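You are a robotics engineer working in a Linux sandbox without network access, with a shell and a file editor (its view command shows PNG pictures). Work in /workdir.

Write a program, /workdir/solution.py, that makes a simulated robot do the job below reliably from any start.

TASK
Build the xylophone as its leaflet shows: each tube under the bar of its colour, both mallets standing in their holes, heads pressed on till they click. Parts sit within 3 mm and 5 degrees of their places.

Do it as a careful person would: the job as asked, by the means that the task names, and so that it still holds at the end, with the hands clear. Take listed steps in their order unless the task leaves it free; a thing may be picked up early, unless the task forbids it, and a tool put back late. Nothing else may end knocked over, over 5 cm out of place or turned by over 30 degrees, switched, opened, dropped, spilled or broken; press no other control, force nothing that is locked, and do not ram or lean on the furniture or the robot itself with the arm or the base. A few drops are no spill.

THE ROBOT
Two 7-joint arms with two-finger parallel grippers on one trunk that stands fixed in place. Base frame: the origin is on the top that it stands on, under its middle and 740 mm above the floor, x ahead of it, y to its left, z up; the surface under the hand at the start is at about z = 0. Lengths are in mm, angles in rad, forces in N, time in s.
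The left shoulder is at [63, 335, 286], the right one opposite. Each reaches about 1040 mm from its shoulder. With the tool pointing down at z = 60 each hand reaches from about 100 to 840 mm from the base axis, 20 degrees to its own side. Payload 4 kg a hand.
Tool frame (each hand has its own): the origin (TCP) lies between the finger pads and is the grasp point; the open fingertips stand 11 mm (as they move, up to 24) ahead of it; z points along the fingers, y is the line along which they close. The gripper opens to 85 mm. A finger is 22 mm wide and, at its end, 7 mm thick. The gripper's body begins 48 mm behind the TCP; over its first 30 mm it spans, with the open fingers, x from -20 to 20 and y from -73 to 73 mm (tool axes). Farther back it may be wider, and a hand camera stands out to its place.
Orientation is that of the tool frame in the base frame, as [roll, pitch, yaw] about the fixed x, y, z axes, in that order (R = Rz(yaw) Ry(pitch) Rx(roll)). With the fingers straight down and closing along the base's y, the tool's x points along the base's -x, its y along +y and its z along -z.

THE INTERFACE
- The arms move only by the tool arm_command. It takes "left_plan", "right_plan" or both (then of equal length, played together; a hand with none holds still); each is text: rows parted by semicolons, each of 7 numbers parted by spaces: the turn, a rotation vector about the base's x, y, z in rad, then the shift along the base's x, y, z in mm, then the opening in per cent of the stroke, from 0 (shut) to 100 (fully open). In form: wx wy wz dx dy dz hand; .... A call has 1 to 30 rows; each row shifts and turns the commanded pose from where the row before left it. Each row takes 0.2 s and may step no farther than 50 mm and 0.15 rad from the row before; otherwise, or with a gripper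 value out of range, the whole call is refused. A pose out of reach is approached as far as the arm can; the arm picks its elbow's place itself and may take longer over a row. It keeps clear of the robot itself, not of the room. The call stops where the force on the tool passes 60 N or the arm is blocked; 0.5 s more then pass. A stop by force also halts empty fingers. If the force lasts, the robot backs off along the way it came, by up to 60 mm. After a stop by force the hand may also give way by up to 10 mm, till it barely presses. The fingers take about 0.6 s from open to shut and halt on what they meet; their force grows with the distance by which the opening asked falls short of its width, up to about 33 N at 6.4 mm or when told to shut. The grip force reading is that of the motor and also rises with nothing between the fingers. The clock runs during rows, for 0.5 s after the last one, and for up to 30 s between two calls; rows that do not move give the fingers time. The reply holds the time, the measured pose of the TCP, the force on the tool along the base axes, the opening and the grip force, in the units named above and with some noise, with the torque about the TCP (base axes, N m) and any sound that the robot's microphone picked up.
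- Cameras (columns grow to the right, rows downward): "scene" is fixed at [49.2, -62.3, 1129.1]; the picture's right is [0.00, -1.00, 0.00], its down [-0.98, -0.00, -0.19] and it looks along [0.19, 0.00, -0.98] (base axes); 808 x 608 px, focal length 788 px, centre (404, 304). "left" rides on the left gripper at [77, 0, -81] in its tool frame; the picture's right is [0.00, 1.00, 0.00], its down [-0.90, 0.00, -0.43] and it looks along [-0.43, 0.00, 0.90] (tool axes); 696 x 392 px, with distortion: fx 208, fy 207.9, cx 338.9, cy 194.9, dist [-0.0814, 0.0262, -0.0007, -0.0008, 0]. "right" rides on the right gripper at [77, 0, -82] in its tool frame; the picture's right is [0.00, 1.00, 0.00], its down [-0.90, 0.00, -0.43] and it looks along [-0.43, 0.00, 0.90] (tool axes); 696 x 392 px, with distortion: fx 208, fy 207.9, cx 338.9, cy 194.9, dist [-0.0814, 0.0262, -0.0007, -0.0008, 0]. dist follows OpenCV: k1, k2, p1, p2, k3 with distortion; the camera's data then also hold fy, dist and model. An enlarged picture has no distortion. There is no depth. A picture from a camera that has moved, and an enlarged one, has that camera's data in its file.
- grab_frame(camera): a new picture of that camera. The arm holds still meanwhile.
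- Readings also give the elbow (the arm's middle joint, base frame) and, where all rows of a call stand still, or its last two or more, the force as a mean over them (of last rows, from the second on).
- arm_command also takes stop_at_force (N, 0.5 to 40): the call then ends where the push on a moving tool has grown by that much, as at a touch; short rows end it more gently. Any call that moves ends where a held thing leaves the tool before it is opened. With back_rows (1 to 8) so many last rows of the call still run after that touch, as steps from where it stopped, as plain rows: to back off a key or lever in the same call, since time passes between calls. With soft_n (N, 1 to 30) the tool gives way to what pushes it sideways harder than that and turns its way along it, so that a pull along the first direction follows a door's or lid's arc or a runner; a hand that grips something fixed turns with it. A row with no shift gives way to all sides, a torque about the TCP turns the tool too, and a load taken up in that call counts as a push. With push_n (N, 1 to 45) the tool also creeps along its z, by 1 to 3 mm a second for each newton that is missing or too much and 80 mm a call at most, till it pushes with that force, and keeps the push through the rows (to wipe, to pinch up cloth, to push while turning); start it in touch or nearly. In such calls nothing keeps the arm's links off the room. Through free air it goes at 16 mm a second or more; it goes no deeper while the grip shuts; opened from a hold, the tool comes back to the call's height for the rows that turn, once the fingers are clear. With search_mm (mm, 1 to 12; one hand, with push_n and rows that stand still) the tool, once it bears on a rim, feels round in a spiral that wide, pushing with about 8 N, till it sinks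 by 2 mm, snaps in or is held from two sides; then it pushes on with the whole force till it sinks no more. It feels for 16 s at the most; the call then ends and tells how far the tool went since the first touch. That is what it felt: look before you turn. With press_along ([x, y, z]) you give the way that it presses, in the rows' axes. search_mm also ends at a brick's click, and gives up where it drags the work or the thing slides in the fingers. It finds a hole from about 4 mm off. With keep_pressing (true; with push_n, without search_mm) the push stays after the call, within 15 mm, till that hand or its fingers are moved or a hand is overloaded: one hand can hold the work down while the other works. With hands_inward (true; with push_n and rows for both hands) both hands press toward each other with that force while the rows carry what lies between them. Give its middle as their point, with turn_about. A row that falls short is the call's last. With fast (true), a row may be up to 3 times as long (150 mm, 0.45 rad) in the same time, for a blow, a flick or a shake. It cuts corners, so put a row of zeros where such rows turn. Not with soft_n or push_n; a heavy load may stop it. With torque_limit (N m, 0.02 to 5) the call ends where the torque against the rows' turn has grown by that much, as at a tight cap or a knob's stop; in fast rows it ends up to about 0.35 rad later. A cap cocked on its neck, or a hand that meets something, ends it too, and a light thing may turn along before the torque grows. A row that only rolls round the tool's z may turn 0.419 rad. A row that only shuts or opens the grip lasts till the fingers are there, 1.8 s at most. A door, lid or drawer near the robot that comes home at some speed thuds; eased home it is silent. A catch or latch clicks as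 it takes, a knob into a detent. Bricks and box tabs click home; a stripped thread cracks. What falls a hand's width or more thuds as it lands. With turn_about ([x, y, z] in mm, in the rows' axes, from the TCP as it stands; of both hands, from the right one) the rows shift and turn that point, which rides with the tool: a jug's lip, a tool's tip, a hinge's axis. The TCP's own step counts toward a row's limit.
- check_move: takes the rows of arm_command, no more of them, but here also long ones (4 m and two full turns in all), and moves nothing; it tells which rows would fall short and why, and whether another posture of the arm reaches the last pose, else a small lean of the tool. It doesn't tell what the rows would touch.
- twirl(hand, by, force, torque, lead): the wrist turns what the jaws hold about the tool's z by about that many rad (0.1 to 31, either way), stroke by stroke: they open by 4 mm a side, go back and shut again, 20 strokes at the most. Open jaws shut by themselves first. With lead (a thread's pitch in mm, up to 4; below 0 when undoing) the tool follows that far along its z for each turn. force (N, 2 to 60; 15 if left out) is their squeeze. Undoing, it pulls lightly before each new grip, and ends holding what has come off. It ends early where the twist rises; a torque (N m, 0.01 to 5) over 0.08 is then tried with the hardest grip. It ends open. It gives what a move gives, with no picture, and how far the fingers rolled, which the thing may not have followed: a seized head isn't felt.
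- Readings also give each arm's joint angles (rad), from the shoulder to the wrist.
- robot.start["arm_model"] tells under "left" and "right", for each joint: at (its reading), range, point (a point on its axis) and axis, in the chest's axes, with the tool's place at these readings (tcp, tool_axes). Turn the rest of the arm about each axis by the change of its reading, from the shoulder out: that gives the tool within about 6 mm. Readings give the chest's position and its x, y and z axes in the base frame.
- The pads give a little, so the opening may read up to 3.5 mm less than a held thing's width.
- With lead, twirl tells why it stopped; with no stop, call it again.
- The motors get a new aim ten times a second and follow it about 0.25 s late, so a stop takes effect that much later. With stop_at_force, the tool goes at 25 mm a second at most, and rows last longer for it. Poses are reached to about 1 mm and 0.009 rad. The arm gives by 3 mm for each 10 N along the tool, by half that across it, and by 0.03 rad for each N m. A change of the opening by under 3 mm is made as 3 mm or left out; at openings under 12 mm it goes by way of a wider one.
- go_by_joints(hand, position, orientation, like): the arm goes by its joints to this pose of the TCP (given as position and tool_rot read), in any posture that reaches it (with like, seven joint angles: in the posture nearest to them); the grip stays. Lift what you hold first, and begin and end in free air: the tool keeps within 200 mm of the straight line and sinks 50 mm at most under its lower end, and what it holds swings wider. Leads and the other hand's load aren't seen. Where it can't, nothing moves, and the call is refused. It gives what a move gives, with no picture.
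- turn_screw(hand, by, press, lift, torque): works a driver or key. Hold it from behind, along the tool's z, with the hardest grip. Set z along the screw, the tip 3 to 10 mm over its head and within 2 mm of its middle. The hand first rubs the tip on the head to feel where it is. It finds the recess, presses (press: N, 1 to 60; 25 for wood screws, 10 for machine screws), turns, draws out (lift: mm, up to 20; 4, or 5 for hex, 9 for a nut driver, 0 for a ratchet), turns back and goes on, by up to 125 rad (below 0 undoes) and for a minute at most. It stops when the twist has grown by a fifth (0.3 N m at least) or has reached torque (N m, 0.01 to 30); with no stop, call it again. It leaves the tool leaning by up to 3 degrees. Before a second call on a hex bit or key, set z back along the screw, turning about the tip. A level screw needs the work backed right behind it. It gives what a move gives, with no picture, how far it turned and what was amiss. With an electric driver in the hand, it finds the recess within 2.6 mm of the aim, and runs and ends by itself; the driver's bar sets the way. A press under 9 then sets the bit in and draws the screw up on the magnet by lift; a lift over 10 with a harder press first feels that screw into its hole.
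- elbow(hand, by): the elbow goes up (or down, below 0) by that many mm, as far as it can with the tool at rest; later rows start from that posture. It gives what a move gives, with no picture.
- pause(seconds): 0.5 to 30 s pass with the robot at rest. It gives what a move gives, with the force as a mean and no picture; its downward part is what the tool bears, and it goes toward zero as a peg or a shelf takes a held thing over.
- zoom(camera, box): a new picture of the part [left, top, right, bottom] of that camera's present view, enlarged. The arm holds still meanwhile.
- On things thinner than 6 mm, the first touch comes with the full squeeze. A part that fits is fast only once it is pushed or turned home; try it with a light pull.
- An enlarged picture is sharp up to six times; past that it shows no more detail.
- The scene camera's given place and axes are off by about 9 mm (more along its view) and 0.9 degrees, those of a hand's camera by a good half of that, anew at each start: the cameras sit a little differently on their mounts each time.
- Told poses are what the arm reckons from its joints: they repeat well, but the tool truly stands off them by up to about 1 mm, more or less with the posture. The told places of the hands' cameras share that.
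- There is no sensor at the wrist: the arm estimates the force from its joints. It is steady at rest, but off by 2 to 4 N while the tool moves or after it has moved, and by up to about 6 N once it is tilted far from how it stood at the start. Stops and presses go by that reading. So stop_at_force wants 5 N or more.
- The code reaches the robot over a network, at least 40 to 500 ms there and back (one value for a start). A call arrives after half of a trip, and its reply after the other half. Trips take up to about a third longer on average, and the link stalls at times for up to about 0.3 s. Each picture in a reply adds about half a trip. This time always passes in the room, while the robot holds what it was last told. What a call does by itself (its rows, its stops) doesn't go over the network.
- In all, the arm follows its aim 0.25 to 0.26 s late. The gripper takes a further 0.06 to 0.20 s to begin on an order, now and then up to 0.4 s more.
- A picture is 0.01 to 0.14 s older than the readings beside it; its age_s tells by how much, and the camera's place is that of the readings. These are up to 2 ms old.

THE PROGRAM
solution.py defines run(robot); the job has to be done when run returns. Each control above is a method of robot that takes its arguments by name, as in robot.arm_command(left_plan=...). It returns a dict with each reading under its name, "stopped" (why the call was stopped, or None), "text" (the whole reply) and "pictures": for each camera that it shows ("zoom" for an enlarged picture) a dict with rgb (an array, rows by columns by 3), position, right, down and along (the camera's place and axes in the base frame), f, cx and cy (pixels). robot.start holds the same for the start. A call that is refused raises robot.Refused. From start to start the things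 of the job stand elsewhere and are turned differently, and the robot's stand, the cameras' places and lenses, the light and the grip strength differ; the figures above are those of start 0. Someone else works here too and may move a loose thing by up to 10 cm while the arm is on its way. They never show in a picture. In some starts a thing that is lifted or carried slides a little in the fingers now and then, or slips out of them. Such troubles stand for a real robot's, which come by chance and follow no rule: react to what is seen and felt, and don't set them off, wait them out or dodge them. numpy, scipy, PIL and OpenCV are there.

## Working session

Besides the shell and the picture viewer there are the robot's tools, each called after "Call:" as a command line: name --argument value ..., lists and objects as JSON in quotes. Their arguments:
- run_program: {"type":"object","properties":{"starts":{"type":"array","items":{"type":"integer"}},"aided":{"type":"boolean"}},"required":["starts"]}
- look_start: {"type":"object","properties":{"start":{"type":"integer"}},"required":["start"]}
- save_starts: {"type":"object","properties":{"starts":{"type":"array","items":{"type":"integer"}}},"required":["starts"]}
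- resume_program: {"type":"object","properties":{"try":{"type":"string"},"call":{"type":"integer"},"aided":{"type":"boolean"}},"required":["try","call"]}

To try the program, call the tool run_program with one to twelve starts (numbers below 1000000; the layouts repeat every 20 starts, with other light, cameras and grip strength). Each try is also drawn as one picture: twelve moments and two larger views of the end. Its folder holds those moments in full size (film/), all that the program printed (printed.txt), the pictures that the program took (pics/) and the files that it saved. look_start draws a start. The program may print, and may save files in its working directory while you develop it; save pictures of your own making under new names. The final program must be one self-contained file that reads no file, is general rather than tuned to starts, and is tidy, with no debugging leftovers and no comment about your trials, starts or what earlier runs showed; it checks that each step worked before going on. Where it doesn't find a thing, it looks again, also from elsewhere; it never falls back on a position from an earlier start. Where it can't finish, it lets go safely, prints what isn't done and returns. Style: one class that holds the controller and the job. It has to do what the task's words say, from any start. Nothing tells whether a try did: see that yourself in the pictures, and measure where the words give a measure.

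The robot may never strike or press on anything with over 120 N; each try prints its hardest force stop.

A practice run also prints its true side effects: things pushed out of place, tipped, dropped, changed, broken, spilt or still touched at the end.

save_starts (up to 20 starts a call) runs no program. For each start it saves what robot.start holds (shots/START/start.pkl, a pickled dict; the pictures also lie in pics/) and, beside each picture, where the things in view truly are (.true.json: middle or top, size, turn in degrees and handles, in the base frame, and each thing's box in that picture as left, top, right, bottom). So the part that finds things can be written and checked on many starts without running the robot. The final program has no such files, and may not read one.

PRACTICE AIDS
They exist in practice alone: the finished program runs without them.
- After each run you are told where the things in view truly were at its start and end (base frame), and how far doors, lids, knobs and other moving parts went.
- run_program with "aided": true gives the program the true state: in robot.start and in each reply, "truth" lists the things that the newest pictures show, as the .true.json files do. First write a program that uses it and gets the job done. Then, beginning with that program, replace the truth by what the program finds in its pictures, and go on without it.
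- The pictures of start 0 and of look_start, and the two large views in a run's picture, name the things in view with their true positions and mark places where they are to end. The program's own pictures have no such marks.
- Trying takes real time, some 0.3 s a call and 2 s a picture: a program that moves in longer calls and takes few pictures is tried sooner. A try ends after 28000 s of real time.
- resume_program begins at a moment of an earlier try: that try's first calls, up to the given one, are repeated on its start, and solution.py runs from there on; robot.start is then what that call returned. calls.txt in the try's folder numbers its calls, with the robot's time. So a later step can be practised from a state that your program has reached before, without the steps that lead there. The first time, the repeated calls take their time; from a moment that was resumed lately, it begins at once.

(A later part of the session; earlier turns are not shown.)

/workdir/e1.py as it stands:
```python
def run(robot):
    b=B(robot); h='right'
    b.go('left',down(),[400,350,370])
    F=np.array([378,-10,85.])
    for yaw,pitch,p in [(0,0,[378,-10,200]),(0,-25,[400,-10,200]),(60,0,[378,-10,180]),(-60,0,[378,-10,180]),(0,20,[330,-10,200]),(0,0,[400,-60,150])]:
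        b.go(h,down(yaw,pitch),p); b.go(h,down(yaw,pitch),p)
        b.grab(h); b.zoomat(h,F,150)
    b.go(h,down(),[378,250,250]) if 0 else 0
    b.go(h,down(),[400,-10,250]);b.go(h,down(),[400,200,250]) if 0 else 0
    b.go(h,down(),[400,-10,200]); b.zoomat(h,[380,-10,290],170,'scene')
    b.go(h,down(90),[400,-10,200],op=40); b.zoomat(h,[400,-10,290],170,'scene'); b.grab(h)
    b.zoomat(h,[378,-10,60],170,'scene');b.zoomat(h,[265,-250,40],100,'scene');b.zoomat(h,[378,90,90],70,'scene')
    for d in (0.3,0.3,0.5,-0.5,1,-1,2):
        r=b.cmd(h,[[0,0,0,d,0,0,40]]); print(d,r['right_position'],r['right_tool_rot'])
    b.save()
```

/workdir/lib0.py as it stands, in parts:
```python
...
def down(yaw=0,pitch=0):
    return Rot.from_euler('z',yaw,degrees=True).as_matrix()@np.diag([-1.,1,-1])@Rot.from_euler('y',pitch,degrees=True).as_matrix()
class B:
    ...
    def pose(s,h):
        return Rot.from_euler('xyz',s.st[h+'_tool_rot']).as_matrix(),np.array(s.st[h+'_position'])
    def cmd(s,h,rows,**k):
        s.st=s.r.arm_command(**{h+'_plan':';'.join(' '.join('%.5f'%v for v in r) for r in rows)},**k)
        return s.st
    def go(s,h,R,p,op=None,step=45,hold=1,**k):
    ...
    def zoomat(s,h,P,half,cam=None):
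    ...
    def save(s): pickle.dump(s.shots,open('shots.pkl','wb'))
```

```bash
cd /workdir; head -16 runs/005_start2/printed.txt; cat > mont.py <<'E'
import sys,cv2,numpy as np,glob
def mont(ims,cols,out,scale=1):
    ims=[cv2.imread(i) if isinstance(i,str) else i for i in ims]
    ims=[cv2.cvtColor(i,cv2.COLOR_GRAY2BGR) if i.ndim==2 else i for i in ims]
    if scale!=1: ims=[cv2.resize(i,None,fx=scale,fy=scale,interpolation=cv2.INTER_AREA) for i in ims]
    rows=[]
    W=max(i.shape[1] for i in ims)
    for k in range(0,len(ims),cols):
        r=ims[k:k+cols];H=max(i.shape[0] for i in r)
        r=[cv2.copyMakeBorder(i,0,H-i.shape[0],0,W-i.shape[1],0) for i in r]+[np.zeros((H,W,3),np.uint8)]*(cols-len(r))
        rows.append(np.hstack(r))
    cv2.imwrite(out,np.vstack(rows))
if __name__=='__main__':
    mont(sys.argv[3:],int(sys.argv[1]),'v/a.jpg',float(sys.argv[2]))
E
ls runs/005_start2/pics/*.png; python3 -c "
from mont import *
f=sorted(glob.glob('runs/005_start2/pics/*zoom.png'))
mont(f[:6],2,'v/a.jpg');mont(f[6:8]+f[9:11],2,'v/b.jpg')"
```

```text
go left [400 350 370] err [-0.2 -0.6 -0.1] [0.001 0.    0.002] F [-1.1, -0.1, 0.3] gap 85.2 0.1 None 3.4 [-0.946, 0.157, -1.03, 1.566, 0.134, 1.496, 3.053]
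go right [378 -10 200] err [-0.2  0.1 -0.1] [-0.002 -0.002  0.002] F [-0.6, -0.3, -0.1] gap 85.2 0.1 None 6.3 [1.592, 0.932, 1.588, 1.684, -0.932, 1.515, -3.06]
go right [378 -10 200] err [-0.3  0.1 -0.2] [0.001 0.    0.002] F [-0.5, -0.6, -0.2] gap 85.2 0.1 None 7.5 [1.592, 0.93, 1.587, 1.686, -0.932, 1.515, -3.06]
zoom [190, 96, 487, 263] 461.8 348.1 230.9 (390, 696, 3)
go right [400 -10 200] err [1.  0.1 1. ] [ 0.003  0.    -0.004] F [-1.1, -0.8, -0.7] gap 85.2 0.0 None 11.5 [1.74, 1.424, 2.164, 1.95, -1.325, 1.635, -2.834]
go right [400 -10 200] err [-0.1 -0.6 -0.4] [ 0.003  0.    -0.004] F [-0.6, -0.6, -0.1] gap 85.2 0.1 None 12.8 [1.744, 1.426, 2.162, 1.953, -1.325, 1.635, -2.834]
zoom [146, 0, 530, 217] 351.4 348.7 349.7 (390, 696, 3)
go right [378 -10 180] err [ 0.4  1.  -0.4] [-0.    -0.001  0.006] F [-1.0, -0.2, 0.7] gap 85.2 0.1 None 16.8 [1.569, 1.157, 1.796, 1.716, -1.124, 1.717, -1.861]
go right [378 -10 180] err [-0.4 -0.2  0.2] [-0.    -0.    -0.002] F [-0.3, 0.2, 0.6] gap 85.2 0.1 None 18.0 [1.571, 1.157, 1.799, 1.717, -1.122, 1.717, -1.868]
zoom [176, 96, 500, 279] 418.9 349.1 210.3 (390, 696, 3)
go right [378 -10 180] err [-0.3 -2.1 -0.4] [ 0.003 -0.002  0.78 ] F [1.1, 0.9, 0.2] gap 85.2 0.0 None 22.3 [1.48, 1.403, 2.091, 1.723, -1.302, 2.049, -3.056]
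go right [378 -10 180] err [-0.4 -3.3 -0.2] [ 0.004 -0.001  0.772] F [0.8, 0.3, -0.3] gap 85.2 0.0 None 23.3 [1.478, 1.403, 2.091, 1.726, -1.3, 2.049, -3.06]
zoom [179, 95, 504, 279] 416.0 341.3 211.3 (390, 696, 3)
go right [330 -10 200] err [-0.3 -0.4 -0.1] [-0.002 -0.002  0.001] F [0.6, -0.6, -0.2] gap 85.2 0.0 None 26.3 [1.424, 1.147, 1.721, 1.566, -1.065, 2.049, -2.915]
go right [330 -10 200] err [-0.2  0.7 -0.2] [ 0.006 -0.    -0.001] F [0.0, -0.1, 0.4] gap 85.2 0.1 None 27.6 [1.424, 1.133, 1.702, 1.567, -1.061, 2.033, -2.922]
zoom [199, 182, 476, 338] 489.4 350.5 31.3 (390, 696, 3)
runs/005_start2/pics/000_left.png
runs/005_start2/pics/000_right.png
runs/005_start2/pics/000_scene.png
runs/005_start2/pics/005_right.png
runs/005_start2/pics/006_zoom.png
runs/005_start2/pics/010_right.png
runs/005_start2/pics/011_zoom.png
runs/005_start2/pics/015_right.png
runs/005_start2/pics/016_zoom.png
runs/005_start2/pics/020_right.png
runs/005_start2/pics/021_zoom.png
runs/005_start2/pics/025_right.png
runs/005_start2/pics/026_zoom.png
runs/005_start2/pics/029_right.png
runs/005_start2/pics/030_zoom.png
runs/005_start2/pics/034_zoom.png
runs/005_start2/pics/037_zoom.png
runs/005_start2/pics/038_right.png
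runs/005_start2/pics/039_zoom.png
runs/005_start2/pics/040_zoom.png
runs/005_start2/pics/041_zoom.png
```

View /workdir/v/a.jpg

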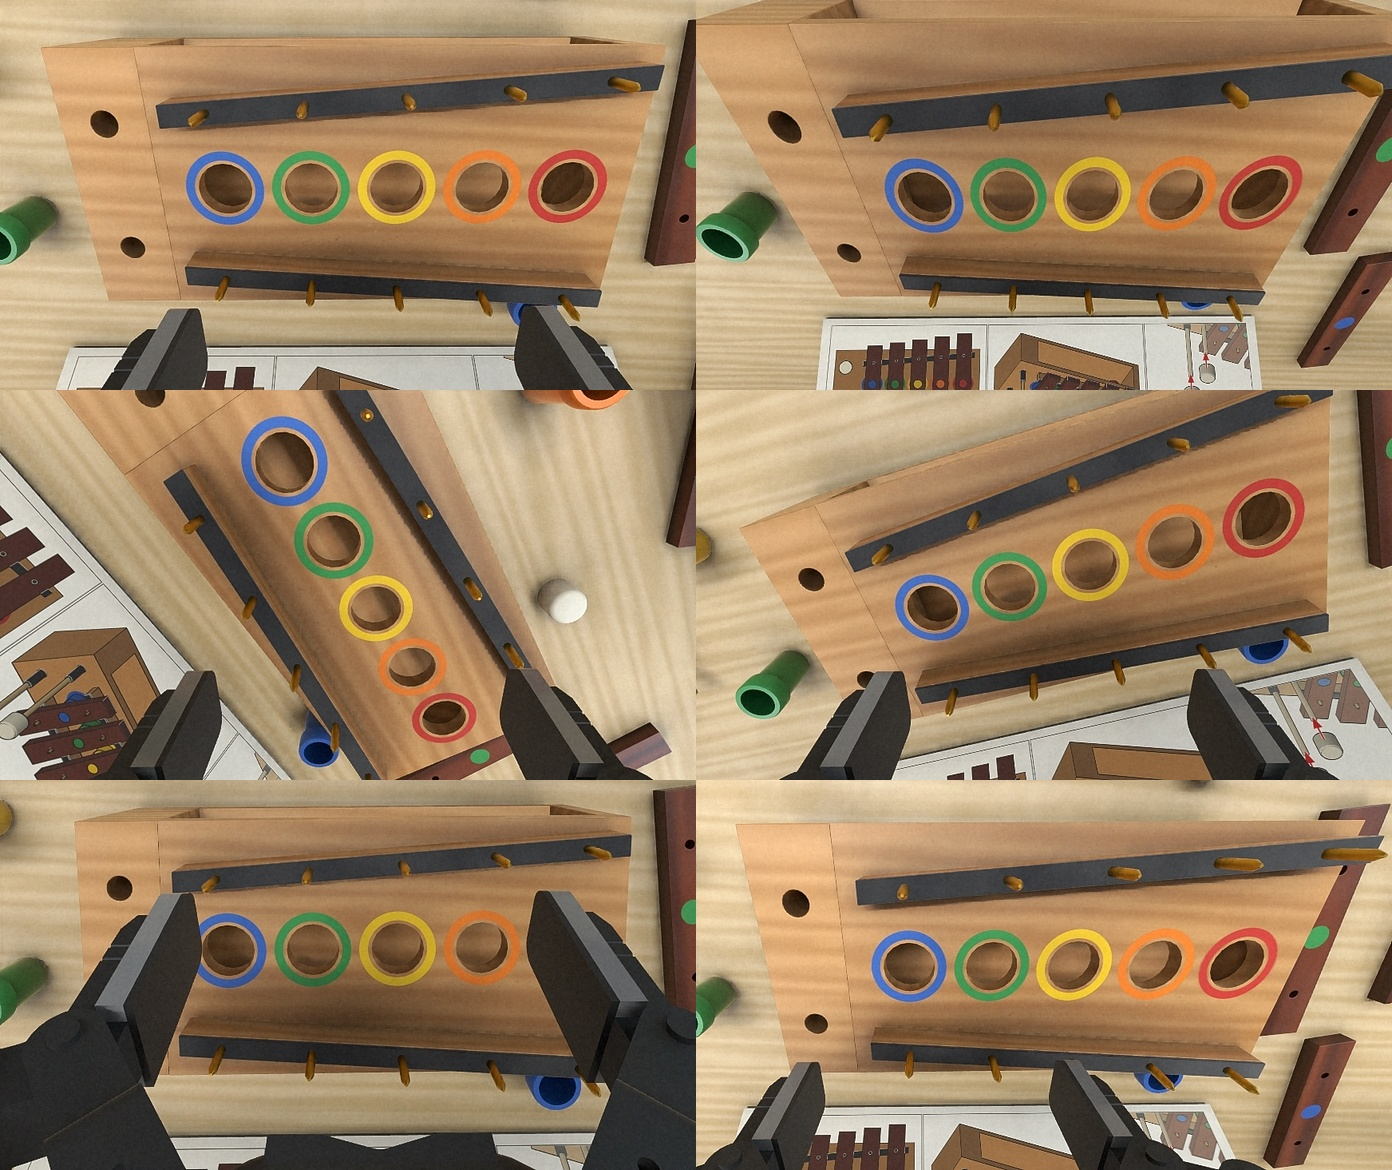

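View /workdir/v/b.jpg

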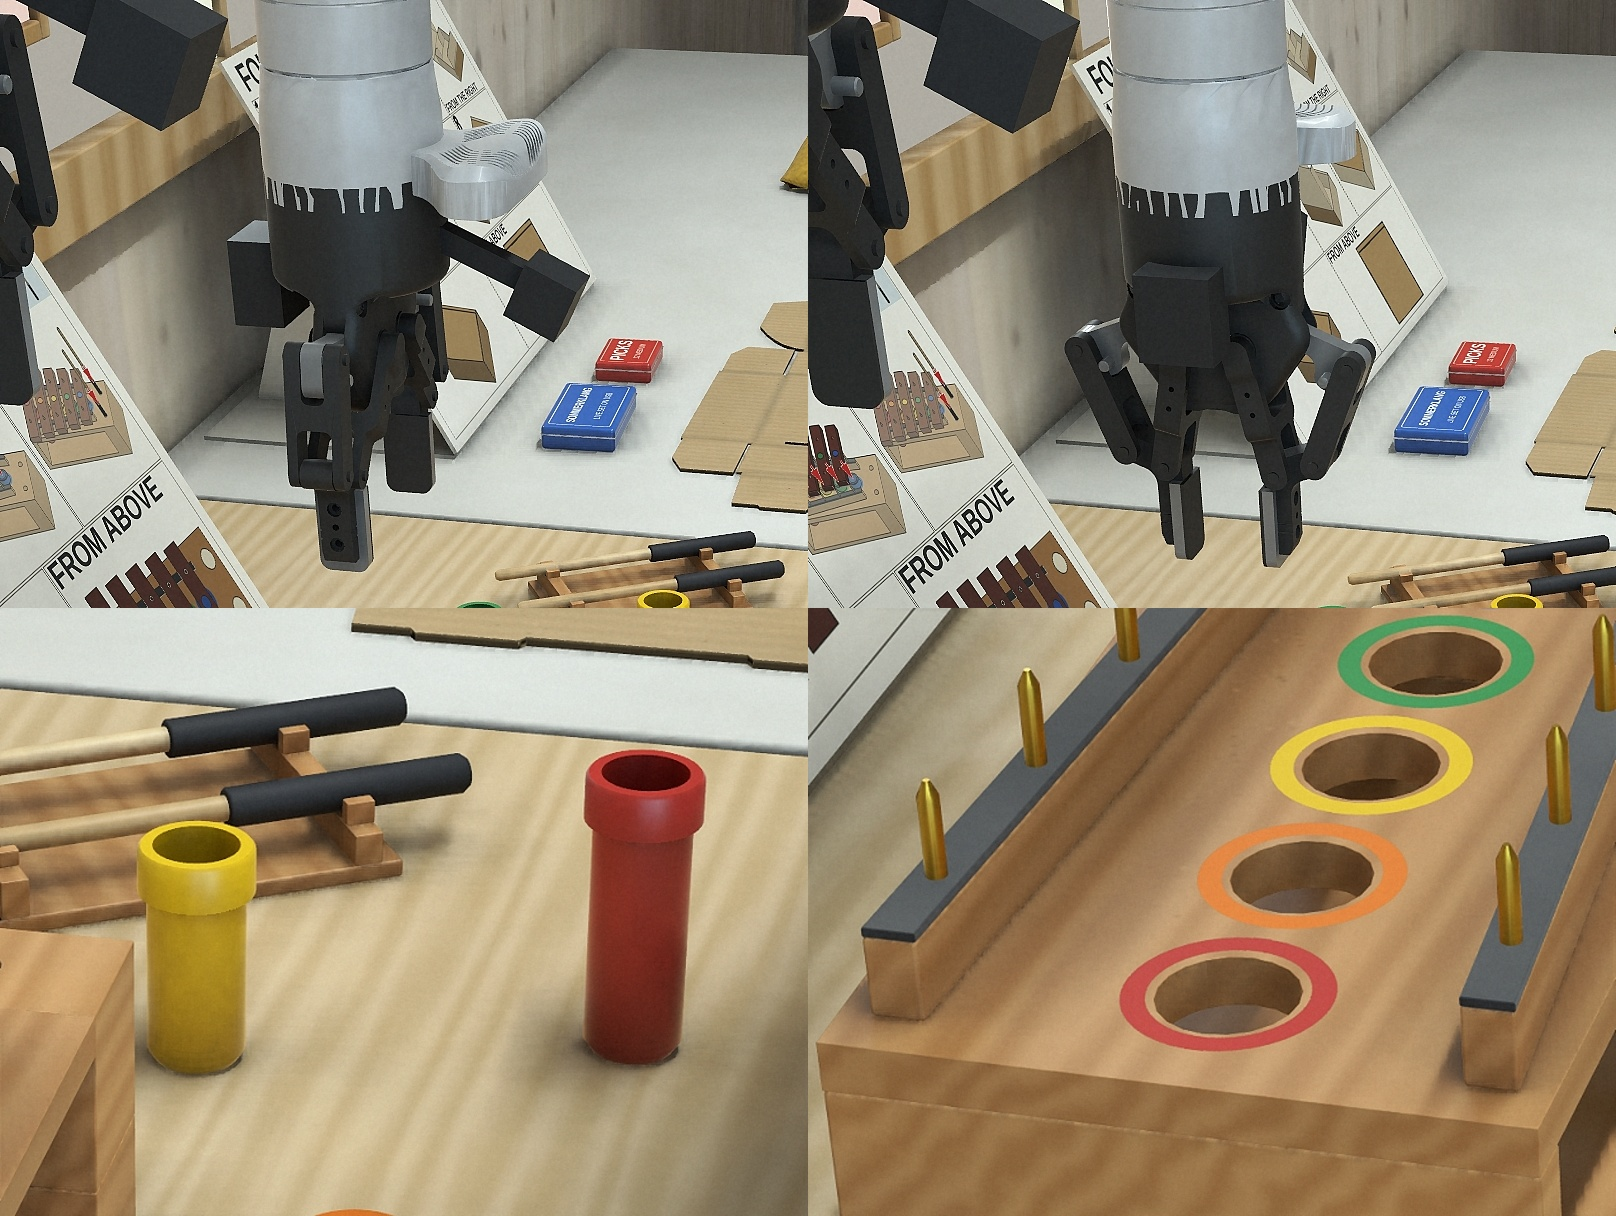

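```bash
cd /workdir; cat > ba0.py <<'E'
import pickle,numpy as np,cv2,sys
from scipy.spatial.transform import Rotation as Rot
from scipy.optimize import least_squares
from scipy.ndimage import map_coordinates
np.set_printoptions(precision=3,suppress=True,linewidth=150)
S=pickle.load(open('runs/005_start2/shots.pkl','rb'))
Z=[(z,s) for z,s in S if z['rgb'].shape[0]==390]
def cam(z,c):
    R=np.array([z['right'],z['down'],z['along']]).T; R=Rot.from_matrix(R).as_matrix()
    return R@Rot.from_rotvec(c[:3]).as_matrix(), z['position']+R@c[3:6]
def proj(z,c,P):
    R,o=cam(z,c); q=(P-o)@R; return z['f']*q[...,:2]/q[...,2:]+[z['cx']-.5,z['cy']-.5]
for z,s in Z:
    R,o=cam(z,np.zeros(6));T=Rot.from_euler('xyz',s['right_tool_rot']).as_matrix()
    print(T.T@(o-s['right_position']),Rot.from_matrix(T.T@R).as_rotvec())
# hand-clicked: rings red..blue, holes near/far
pts={0:[(569,186),(483,187),(397,187),(311,188),(225,188),(104,124),(133,247)],
1:[(565,193),(481,194),(396,195),(313,195),(228,195),(89,126),(153,253)],
2:[(444,328),(412,277),(376,218),(334,151),(284,71),None,None],
3:[(568,126),(479,152),(394,175),(314,197),(236,218),(115,189),None],
4:[None,(482,168),(398,169),(313,169),None,(119,108),None],
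5:[(542,184),(460,185),(378,186),(296,186),(213,187),(100,123),(120,243)]}
def model(g):
    x,y,zz,v0,pitch,hu,hv=g
    return np.array([[x,y+v0-pitch*i,zz] for i in range(5)]+[[x-hu,y+hv,zz],[x+hu,y+hv,zz]])
def res(p):
    M=model([378+p[6],-10,*p[7:12]]);r=[]
    for k,P in pts.items():
        q=proj(Z[k][0],p[:6],M)
        r+=[q[i]-P[i] for i in range(7) if P[i]]
    return np.r_[np.ravel(r),p[:3]*100,p[3:6]*.1]
p=least_squares(res,[0]*7+[80,105,42,29,-114]).x;print(p,np.std(res(p)))
# edge refinement
def edges(z,uv,n,w):
    t=np.arange(-w,w+.01,.25);im=cv2.GaussianBlur(z['rgb'].astype(np.float32),(0,0),.8)
    X=uv[:,None]+n[:,None]*t[None,:,None]
    pr=np.stack([map_coordinates(im[...,c],[X[...,1],X[...,0]],order=3,mode='nearest') for c in range(3)],-1)
    g=np.linalg.norm(np.gradient(pr,axis=1),axis=2)*4;i=g.argmax(1)
    ok=(i>0)&(i<len(t)-1)&(g.max(1)>4)&(uv>3).all(1)&(uv<[690,385]).all(1)
    return uv+n*t[i][:,None],ok
a=np.linspace(0,2*np.pi,48,endpoint=False);C=np.c_[np.cos(a),np.sin(a),0*a]
def curves(p):
    M=model([378+p[6],-10,*p[7:12]]);ro,ri,rh,rm=p[12:16];out=[];pe=p[16:19]
    for i in range(5):
        for r in (ro,ri,rh): out.append(M[i]+r*C)
    out+=[M[5]+rm*C,M[6]+rm*C]
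    return np.array(out)
p=np.r_[p,19,14.7,13,6,np.zeros(36)]
for it in range(3):
    obs=[]
    for k,(z,s) in enumerate(Z):
        uv=proj(z,p[:6]+p[16+6*k:22+6*k],curves(p));t=np.roll(uv,-1,1)-np.roll(uv,1,1);n=np.stack([t[...,1],-t[...,0]],-1);n/=np.linalg.norm(n,axis=-1,keepdims=True)
        e,ok=edges(z,uv.reshape(-1,2),n.reshape(-1,2),1.75);obs.append((e,n.reshape(-1,2),ok))
    def res(p):
        r=[]
        for k,((z,s),(e,n,ok)) in enumerate(zip(Z,obs)):
            r.append((((proj(z,p[:6]+p[16+6*k:22+6*k],curves(p)).reshape(-1,2)-e)*n).sum(1))[ok])
        return np.r_[np.concatenate(r),(p[16:].reshape(-1,6)*[300,300,300,2,2,2]).ravel(),p[:3]*100,p[3:6]*.1]
    o=least_squares(res,p,loss='soft_l1',f_scale=.3,x_scale='jac');p=o.x;print(p[:16],np.median(abs(o.fun)),len(o.fun))
print(p[16:].reshape(-1,6))
pickle.dump(p,open('ba0.pkl','wb'))
from mont import mont
ims=[]
for k in (0,1,2,5):
    z=Z[k][0];c=p[:6]+p[16+6*k:22+6*k];im=cv2.resize(z['rgb'][...,::-1],None,fx=1.4,fy=1.4,interpolation=cv2.INTER_CUBIC)
    x0=378+p[6]
    def dot(P,col):
        for u in proj(z,c,np.array(P,float).reshape(-1,3)): cv2.circle(im,tuple(np.round((u+.5)*1.4*16-8).astype(int)),16,col,-1,cv2.LINE_AA,4)
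    for i,L in enumerate((190,179,168,157,146)):
        for sg in(-1,1):
            for h in (93,113): dot([x0+sg*.276*L,-10+p[8]-p[9]*i,h],(0,255,0))
    dot([[x0+a*65,-10+b*135,p[7]] for a in(-1,1) for b in (-1,1)],(255,0,255))
    ims.append(im)
mont(ims,2,'v/a.jpg')
E
python3 ba0.py
```

```text
[ 76.8     0.271 -81.5  ] [-0.35  -0.35   1.543]
[ 76.83    0.311 -81.357] [-0.35  -0.349  1.542]
[ 76.64   -0.411 -81.2  ] [-0.349 -0.349  1.543]
[ 77.554  -0.185 -81.446] [-0.35  -0.348  1.543]
[ 76.715   0.006 -81.267] [-0.35  -0.348  1.543]
[ 76.756   0.132 -81.331] [-0.35  -0.35   1.543]
[  -0.002    0.004    0.007   -4.019    1.323   -7.596    0.239   75.094  106.311   42.247   31.999 -114.213] 0.5391069411663629
[  -0.001    0.004    0.006   -3.797    1.549   -8.829   -0.047   76.319  105.691   42.05    32.024 -114.313   19.018   14.662   12.905    6.234] 0.11212863893437613 3964
[  -0.001    0.004    0.006   -3.76     1.558   -8.656   -0.107   76.252  105.666   42.021   31.997 -114.2     19.012   14.657   12.902    6.238] 0.04016274084618641 4603
[  -0.       0.004    0.006   -3.764    1.517   -8.6     -0.141   76.14   105.683   42.027   32.001 -114.216   19.016   14.659   12.904    6.241] 0.010168111228590706 4607
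[[ 0.    -0.    -0.     0.033 -0.059  0.064]
 [ 0.     0.    -0.    -0.04  -0.051  0.061]
 [-0.     0.001  0.     0.1    0.028  0.195]
 [-0.    -0.001  0.     0.177  0.092 -0.055]
 [-0.     0.     0.001 -0.185  0.056 -0.274]
 [ 0.     0.    -0.    -0.095 -0.055 -0.064]]
```

View /workdir/v/a.jpg

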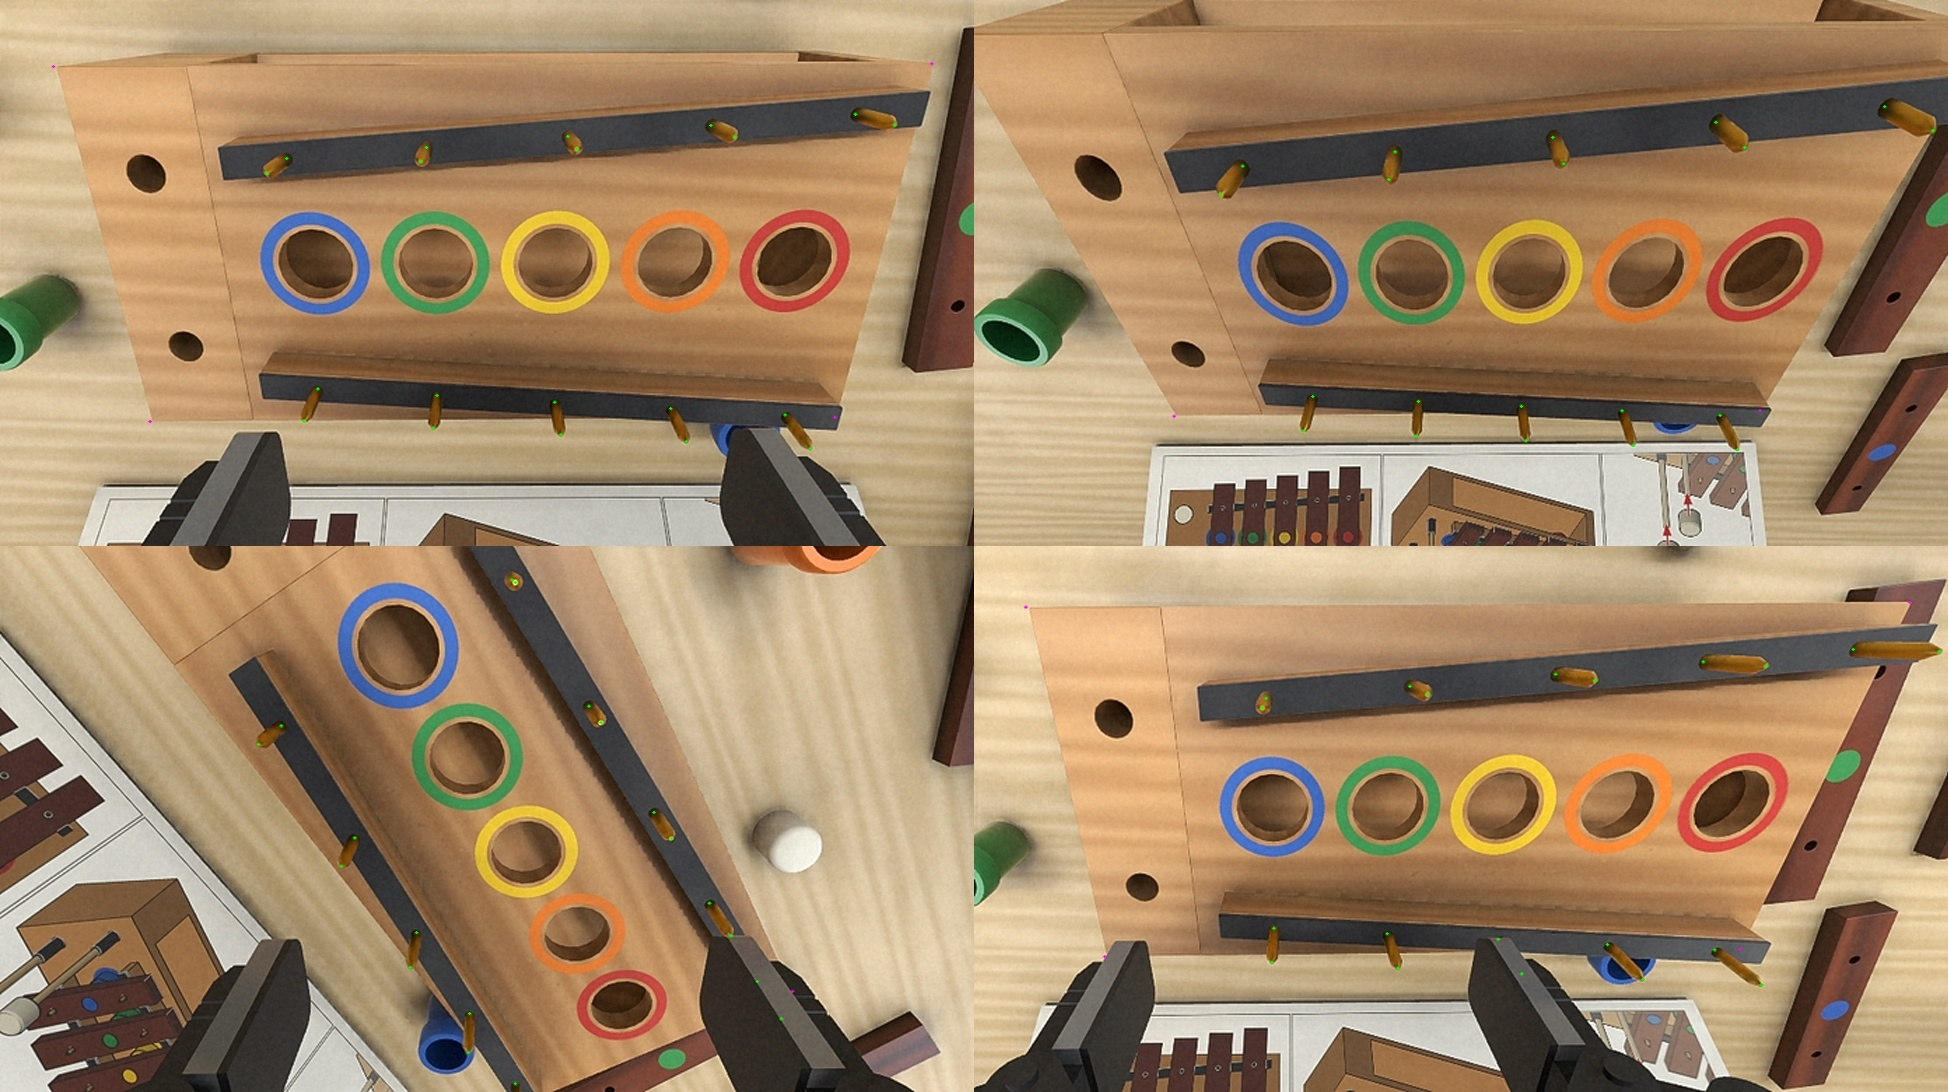

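```bash
cd /workdir; cat >> lib0.py <<'E'
def rodr(a,t):
    K=np.array([[0,-a[2],a[1]],[a[2],0,-a[0]],[-a[1],a[0],0]])
    return np.eye(3)+np.sin(t)*K+(1-np.cos(t))*K@K
class Kin:
    def __init__(s,st,h):
        m=st['arm_model'][h]; C=np.array(st['chest axes']).T; o=np.array(st['chest position'])
        s.at=np.array(m['at']);s.rng=np.array(m['range']);s.P=np.array(m['point'])@C.T+o;s.A=np.array(m['axis'])@C.T;s.A/=np.linalg.norm(s.A,axis=1,keepdims=True)
        s.tcp=C@m['tcp']+o;s.R=C@np.array(m['tool_axes']).T
    def fk(s,q):
        R=np.eye(3);t=np.zeros(3);P=[];A=[]
        for i in range(7):
            P.append(R@s.P[i]+t);A.append(R@s.A[i]);r=rodr(s.A[i],q[i]-s.at[i]);t=R@(s.P[i]-r@s.P[i])+t;R=R@r
        return R@s.R,R@s.tcp+t,np.array(P),np.array(A)
    def ik(s,R,p,q):
        q=np.array(q,float)
        for _ in range(80):
            R1,p1,P,A=s.fk(q);J=np.r_[np.cross(A,p1-P).T/300,A.T];e=np.r_[(p-p1)/300,Rot.from_matrix(R@R1.T).as_rotvec()]
            Ji=J.T@np.linalg.inv(J@J.T+1e-3*np.eye(6));g=np.zeros(7);g[2]=-.3*q[2];d=Ji@e+(np.eye(7)-Ji@J)@g
            q+=d*min(1,.4/abs(d).max());q[::2]=(q[::2]+np.pi)%(2*np.pi)-np.pi
        return q,np.linalg.norm(e)
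def joints(b,h,R,p):
    k=Kin(b.r.start,h);q,e=k.ik(R,np.array(p,float),[0,.4,0,1.5,0,1.2,0]);t0=b.st['clock'];q0=b.st[h+'_joint angles']
    try: r=b.r.go_by_joints(hand=h,position=list(map(float,p)),orientation=Rot.from_matrix(R).as_euler('xyz').tolist(),like=q.tolist())
    except b.r.Refused as ex: print('REFUSED',ex,q.round(2));return b.go(h,R,p)
    b.st=r;R1,p1=b.pose(h);print('joints',h,'from',q0,'like',q.round(2),round(e,3),'got',r[h+'_joint angles'],'err',np.round(p1-p,1),'dt',round(r['clock']-t0,1),[l for l in r['text'].split('\n') if not l.startswith(('left','right','chest','clock'))])
def extra(r): print('   TEXT',[l for l in r['text'].split('\n') if not l.startswith(('left','right','chest','clock'))])
E
cat > e2.py <<'E'
def run(robot):
    b=B(robot); h='right'; 
    for a in ('left','right'):
        k=Kin(robot.start,a);R,p,P,A=k.fk(np.zeros(7));print(a,p.round(),R.round(2).tolist(),P.round().tolist(),A.round(2).tolist())
    joints(b,'left',down(180),[350,300,350])
    def hand(op):
        b.op[h]=op; r=b.cmd(h,[[0]*6+[op]]*2); print('hand',op,r[h+'_finger_gap'],r[h+'_grip_force'],r[h+'_wrist_force'],r['clock']);extra(r)
    def touch(d,f=8,n=3,**k):
        r=b.cmd(h,[[0,0,0,0,0,-d/n,b.op[h]]]*n,stop_at_force=f,**k);print('touch',r[h+'_position'],r[h+'_wrist_force'],r['stopped'],r['clock']);extra(r)
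    def pic(box=[228,60,448,290]):
        z=robot.zoom(camera=h,box=box)['pictures']['zoom'];b.shots.append((z,{k:v for k,v in b.st.items() if k!='pictures'}))
    # tube
    R=down(90);joints(b,h,R,[277,-203,300]);b.go(h,R,[277,-203,130],op=60);pic()
    b.go(h,R,[277,-203,69]);hand(0);b.go(h,R,[277,-203,190]);pic()
    b.go(h,R,[378,-88,170]);pic();b.zoomat(h,[378,-88,100],80,'scene');b.go(h,R,[378,-88,152]);touch(60);hand(45);b.go(h,R,[378,-88,200]);pic()
    # stick
    c=np.array([371,-416,19.]);ax=np.array([np.cos(np.radians(-3)),np.sin(np.radians(-3)),0]);g=c+ax*15
    R=down(-3+180,-40);print(R[:,2]);
    R=down(-3+180,-40) if R[0,2]<0 else down(-3+180,40)
    b.go(h,down(90),[378,-300,330]);joints(b,h,R,g+[0,0,280]);b.go(h,R,g-R[:,2]*90,op=40);pic([168,0,508,290])
    b.go(h,R,g-R[:,2]*15);hand(0);b.go(h,R,g-R[:,2]*15+[0,0,150]);pic([168,0,508,390]);b.zoomat(h,g+[0,0,150],160,'scene')
    b.go(h,down(180),[400,-400,300])
    h='left'
    R=down(175);b.go(h,R,[342,150,110],op=50);pic([168,0,508,290]);b.go(h,R,[342,150,24.5]);hand(0);b.go(h,R,[342,150,160]);pic([168,0,508,290])
    R=down(180);b.go(h,R,[378,-130,170]);pic([168,0,508,290]);b.go(h,R,[378,-130,141]);touch(30);hand(42);b.go(h,R,[378,-130,200]);pic([168,0,508,290])
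    b.go(h,R,[378,100,300])
    b.save()
E
cat lib0.py e2.py > solution.py
```

```text
(no output)
```

Call:
run_program --starts '[0]'

```text
start 0: the program ran to its end; ended at 79 s after 40 calls; force stops 1, the hardest at 60 N; side effects: xylo stick0 is still touched; picture: runs/006_start0/film.png
truly, at the start (base frame, mm): red resonator tube middle [317.0, -357.0, 37.0], turned -146.0 degrees; red-dot bar middle [351.0, 202.0, 6.0], turned -90.0 degrees; orange resonator tube middle [182.0, -164.0, 33.0], turned 13.0 degrees; orange-dot bar middle [404.0, 72.0, 6.0], turned -80.0 degrees; yellow resonator tube middle [277.0, -203.0, 29.0], turned 1.0 degrees; yellow-dot bar middle [501.0, 320.0, 6.0], turned -74.0 degrees; green resonator tube middle [205.0, -76.0, 24.0], turned -167.0 degrees; green-dot bar middle [342.0, 150.0, 6.0], turned -95.0 degrees; blue resonator tube middle [480.0, -178.0, 21.0], turned 116.0 degrees; blue-dot bar middle [398.0, 249.0, 6.0], turned -89.0 degrees; mallet stick middle [371.0, -416.0, 19.0], turned -93.0 degrees; mallet stick middle [368.0, -464.0, 19.0], turned -94.0 degrees; mallet head middle [412.0, -296.0, 12.0], turned -75.0 degrees; mallet head middle [488.0, -481.0, 12.0], turned -35.0 degrees; xylophone frame middle [378.0, -110.0, 57.0], turned -90.0 degrees; xylophone leaflet middle [615.0, -120.0, 133.0], turned -91.0 degrees
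truly, at the end (base frame, mm): red resonator tube middle [317.0, -357.0, 37.0], turned -146.0 degrees; red-dot bar middle [351.0, 202.0, 6.0], turned -90.0 degrees; orange resonator tube middle [182.0, -164.0, 33.0], turned 13.0 degrees; orange-dot bar middle [404.0, 72.0, 6.0], turned -80.0 degrees; yellow resonator tube middle [277.0, -203.0, 29.0], turned 1.0 degrees; yellow-dot bar middle [501.0, 320.0, 6.0], turned -74.0 degrees; green resonator tube middle [205.0, -76.0, 24.0], turned -167.0 degrees; green-dot bar middle [378.0, -130.0, 100.0], turned -90.0 degrees; blue resonator tube middle [480.0, -178.0, 21.0], turned 116.0 degrees; blue-dot bar middle [398.0, 249.0, 6.0], turned -89.0 degrees; mallet stick middle [389.0, -400.0, 275.0], turned -83.0 degrees; mallet stick middle [368.0, -464.0, 19.0], turned -94.0 degrees; mallet head middle [412.0, -296.0, 12.0], turned -75.0 degrees; mallet head middle [488.0, -481.0, 12.0], turned -35.0 degrees; stick rest middle [370.0, -440.0, 10.0], turned -94.0 degrees; xylophone frame middle [377.0, -110.0, 57.0], turned -90.0 degrees
truly, parts that move: brown pizza-style box inner wall turns from 90 (shut) to 0 (open) degrees: -0 at the start, -0 to -0 on the way, -0 at the end
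005 -0.    -0.001] F [-1.4, -0.9, -0.5] gap 33.8 0.0 None 53.1 [-0.178, 0.972, -0.002, 1.283, 0.075, 1.58, 0.098]
go right [ 395.6 -417.3   30.5] err [-0.2  0.3  1.1] [ 0.001 -0.002 -0.003] F [-0.2, -2.4, -0.9] gap 33.8 0.1 None 54.7 [-0.183, 0.986, 0.002, 1.499, 0.084, 1.349, 0.082]
hand 0 6.8 32.5 [-0.6, -1.5, -0.4] 56.2
   TEXT ['stops so far: 1, the hardest at 60 N']
go right [ 395.6 -417.3  180.5] err [ 0.4 -0.1 -0.2] [ 0.004 -0.    -0.002] F [0.8, 0.4, -0.4] gap 6.8 32.6 None 57.9 [-0.185, 0.744, 0.0, 1.431, 0.082, 1.662, 0.112]
zoom [556, 95, 807, 283] 2537.6 -489.3 674.2 (608, 808, 3)
go right [ 400 -400  300] err [ 0.  -0.1 -0.2] [-0.004  0.002  0.003] F [0.1, 1.1, -0.7] gap 6.8 32.7 None 60.4 [-0.241, 0.115, -0.042, 1.761, 0.01, 1.265, 0.199]
go left [342 150 110] err [-0.8  0.6  0. ] [ 0.001 -0.003  0.   ] F [-0.7, 0.3, -1.2] gap 42.9 0.1 None 62.7 [0.476, 0.379, -0.115, 2.157, 0.079, 0.607, -0.562]
go left [342.  150.   24.5] err [0.8 0.1 0.5] [ 0.001 -0.003  0.   ] F [0.7, 1.1, -3.2] gap 42.9 0.0 None 64.3 [0.518, 0.602, -0.063, 2.225, 0.122, 0.316, -0.599]
hand 0 28.1 32.7 [0.4, 1.0, -3.2] 65.8
   TEXT ['stops so far: 1, the hardest at 60 N']
go left [342 150 160] err [-0.3 -0.5  0. ] [-0.003  0.003 -0.001] F [-0.2, 0.5, -2.3] gap 28.1 32.8 None 67.5 [0.452, 0.278, -0.134, 2.079, 0.045, 0.791, -0.525]
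go left [ 378 -130  170] err [ 0.5  0.  -0.5] [ 0.002  0.002 -0.004] F [-0.3, 1.4, -1.9] gap 28.1 33.2 None 70.2 [0.901, 0.71, -0.117, 1.279, 0.084, 1.157, -1.018]
go left [ 378 -130  141] err [-0.1  0.3 -0.7] [ 0.    -0.002  0.003] F [0.1, 0.0, -2.5] gap 28.1 32.8 None 71.6 [0.904, 0.738, -0.11, 1.326, 0.086, 1.08, -1.03]
touch [377.8, -130.2, 118.7] [0.8, -1.3, 0.1] stopped in row 3 (left hand): the force on the tool changed by as much as was asked; the commanded pose now lies on the row's line, as far along as the tool got 73.7
   TEXT ['stops so far: 1, the hardest at 60 N', "stopped in row 3 (left hand): the force on the tool changed by as much as was asked; the commanded pose now lies on the row's line, as far along as the tool got"]
hand 42 36.1 0.0 [1.0, -0.9, -1.2] 75.0
   TEXT ['stops so far: 1, the hardest at 60 N']
go left [ 378 -130  200] err [ 0.  -0.9  0.2] [-0.002 -0.002  0.002] F [-0.4, 2.0, -1.6] gap 36.1 0.1 None 76.3 [0.906, 0.681, -0.112, 1.232, 0.075, 1.232, -1.019]
go left [378 100 300] err [ 0.2  0.8 -0.4] [ 0.006  0.004 -0.   ] F [0.5, -0.7, -3.0] gap 36.1 0.0 None 78.9 [0.555, 0.223, -0.084, 1.63, 0.021, 1.295, -0.644]
```

```bash
cd /workdir; head -24 runs/006_start0/printed.txt | cut -c1-420; python3 -c "
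from mont import *
f=sorted(glob.glob('runs/006_start0/pics/*zoom.png'));print(len(f))
mont(f,3,'v/a.jpg',.8)"
```

```text
left [  60.  328. 1330.] [[-1.0, -0.0, 0.0], [0.0, -1.0, 0.0], [0.0, 0.0, 1.0]] [[60.0, 330.0, 157.0], [60.0, 335.0, 286.0], [60.0, 342.0, 496.0], [60.0, 335.0, 706.0], [60.0, 329.0, 915.0], [60.0, 329.0, 1021.0], [60.0, 329.0, 1188.0]] [[0.0, 0.0, -1.0], [0.0, 1.0, 0.0], [0.0, -0.0, 1.0], [0.0, 1.0, -0.0], [0.0, 0.0, 1.0], [-0.0, 1.0, 0.0], [0.0, 0.0, 1.0]]
right [  60. -329. 1330.] [[-1.0, 0.0, -0.0], [-0.0, -1.0, -0.0], [-0.0, -0.0, 1.0]] [[60.0, -330.0, 157.0], [60.0, -335.0, 286.0], [60.0, -342.0, 496.0], [60.0, -336.0, 707.0], [60.0, -329.0, 915.0], [60.0, -329.0, 1021.0], [60.0, -329.0, 1188.0]] [[0.0, 0.0, 1.0], [-0.0, 1.0, 0.0], [0.0, 0.0, -1.0], [-0.0, 1.0, 0.0], [0.0, 0.0, -1.0], [-0.0, 1.0, 0.0], [0.0, 0.0, -1.0]]
joints left from [0.525, 0.452, -0.194, 1.07, 0.082, 1.627, 2.443] like [ 0.1  -0.05 -0.    1.77 -0.    1.42 -0.1 ] 0.0 got [0.168, -0.047, 0.066, 1.765, 0.003, 1.424, -0.105] err [0.6 0.3 0.3] dt 8.2 []
joints right from [2.11, -0.473, 1.323, 1.637, 0.461, 1.623, 2.351] like [ 0.52 -0.12 -0.    1.99  0.    1.27 -2.1 ] 0.0 got [0.569, -0.117, 0.038, 1.991, 0.005, 1.267, -2.098] err [-0.1  0.   0.2] dt 13.7 []
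go right [ 277 -203  130] err [-0.7  0.1 -0.3] [-0.002  0.001 -0.003] F [-0.2, 0.7, -0.4] gap 51.3 0.0 None 23.6 [0.548, 0.18, 0.024, 2.368, -0.007, 0.595, -2.093]
go right [ 277 -203   69] err [-0.1 -0.1 21.7] [-0.001 -0.001 -0.002] F [-0.9, 0.0, -0.3] gap 51.3 0.0 stopped in row 3 (right hand): the force on the tool passed its limit at 60 N (the readings are from after the stop); the commanded pose is now the measured one 25.1 [0.541, 0.3, 0.019, 2.426, -0.012, 0.415, -2.086]
hand 0 0.0 25.9 [-0.2, 0.0, -1.5] 26.8
   TEXT ['stops so far: 1, the hardest at 60 N']
go right [ 277 -203  190] err [-0.2 -0.6  0.3] [-0.005  0.001  0.004] F [1.1, 1.3, -1.1] gap 0.0 25.4 None 28.3 [0.548, 0.035, 0.021, 2.253, 0.003, 0.857, -2.096]
go right [378 -88 170] err [ 0.6  0.4 -0.2] [-0.003  0.001 -0.   ] F [-0.4, 0.7, -0.8] gap 0.0 26.1 None 30.4 [0.646, 0.38, -0.007, 1.868, 0.007, 0.895, -2.225]
zoom [364, 167, 482, 255] 5397.8 273.9 940.8 (608, 808, 3)
go right [378 -88 152] err [-0.3 -0.2 -0.3] [ 0.005 -0.002 -0.   ] F [-0.2, 1.1, 0.3] gap 0.0 25.5 None 32.1 [0.639, 0.405, -0.007, 1.906, -0.002, 0.827, -2.215]
touch [377.7, -88.3, 91.7] [-0.6, 1.2, -1.1] None 35.2
   TEXT ['stops so far: 1, the hardest at 60 N']
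hand 45 35.3 0.1 [-1.0, 0.2, 4.6] 41.1
   TEXT ['stops so far: 1, the hardest at 60 N']
go right [378 -88 200] err [-0.5  0.4 -2.8] [ 0.002  0.    -0.   ] F [-0.8, 0.3, -1.1] gap 38.0 0.0 None 42.6 [0.658, 0.337, 0.014, 1.829, -0.007, 0.976, -2.211]
[-0.64190669  0.0336409  -0.76604444]
go right [ 378 -300  330] err [-0.4 -0.7  0. ] [-0.002  0.007 -0.   ] F [0.0, 0.9, 0.3] gap 38.0 0.0 None 45.1 [0.29, 0.028, 0.208, 1.758, -0.005, 1.363, -1.653]
joints right from [0.29, 0.028, 0.208, 1.758, -0.005, 1.363, -1.653] like [-0.19  0.59  0.    1.3   0.09  1.94  0.14] 0.0 got [-0.188, 0.595, -0.009, 1.295, 0.096, 1.946, 0.127] err [0.2 0.5 0.4] dt 6.0 ['stops so far: 1, the hardest at 60 N']
go right [ 443.8 -419.8   87.9] err [-0.4 -0.7 -1.2] [ 0.005 -0.    -0.001] F [-1.4, -0.9, -0.5] gap 33.8 0.0 None 53.1 [-0.178, 0.972, -0.002, 1.283, 0.075, 1.58, 0.098]
go right [ 395.6 -417.3   30.5] err [-0.2  0.3  1.1] [ 0.001 -0.002 -0.003] F [-0.2, -2.4, -0.9] gap 33.8 0.1 None 54.7 [-0.183, 0.986, 0.002, 1.499, 0.084, 1.349, 0.082]
hand 0 6.8 32.5 [-0.6, -1.5, -0.4] 56.2
   TEXT ['stops so far: 1, the hardest at 60 N']
12
```

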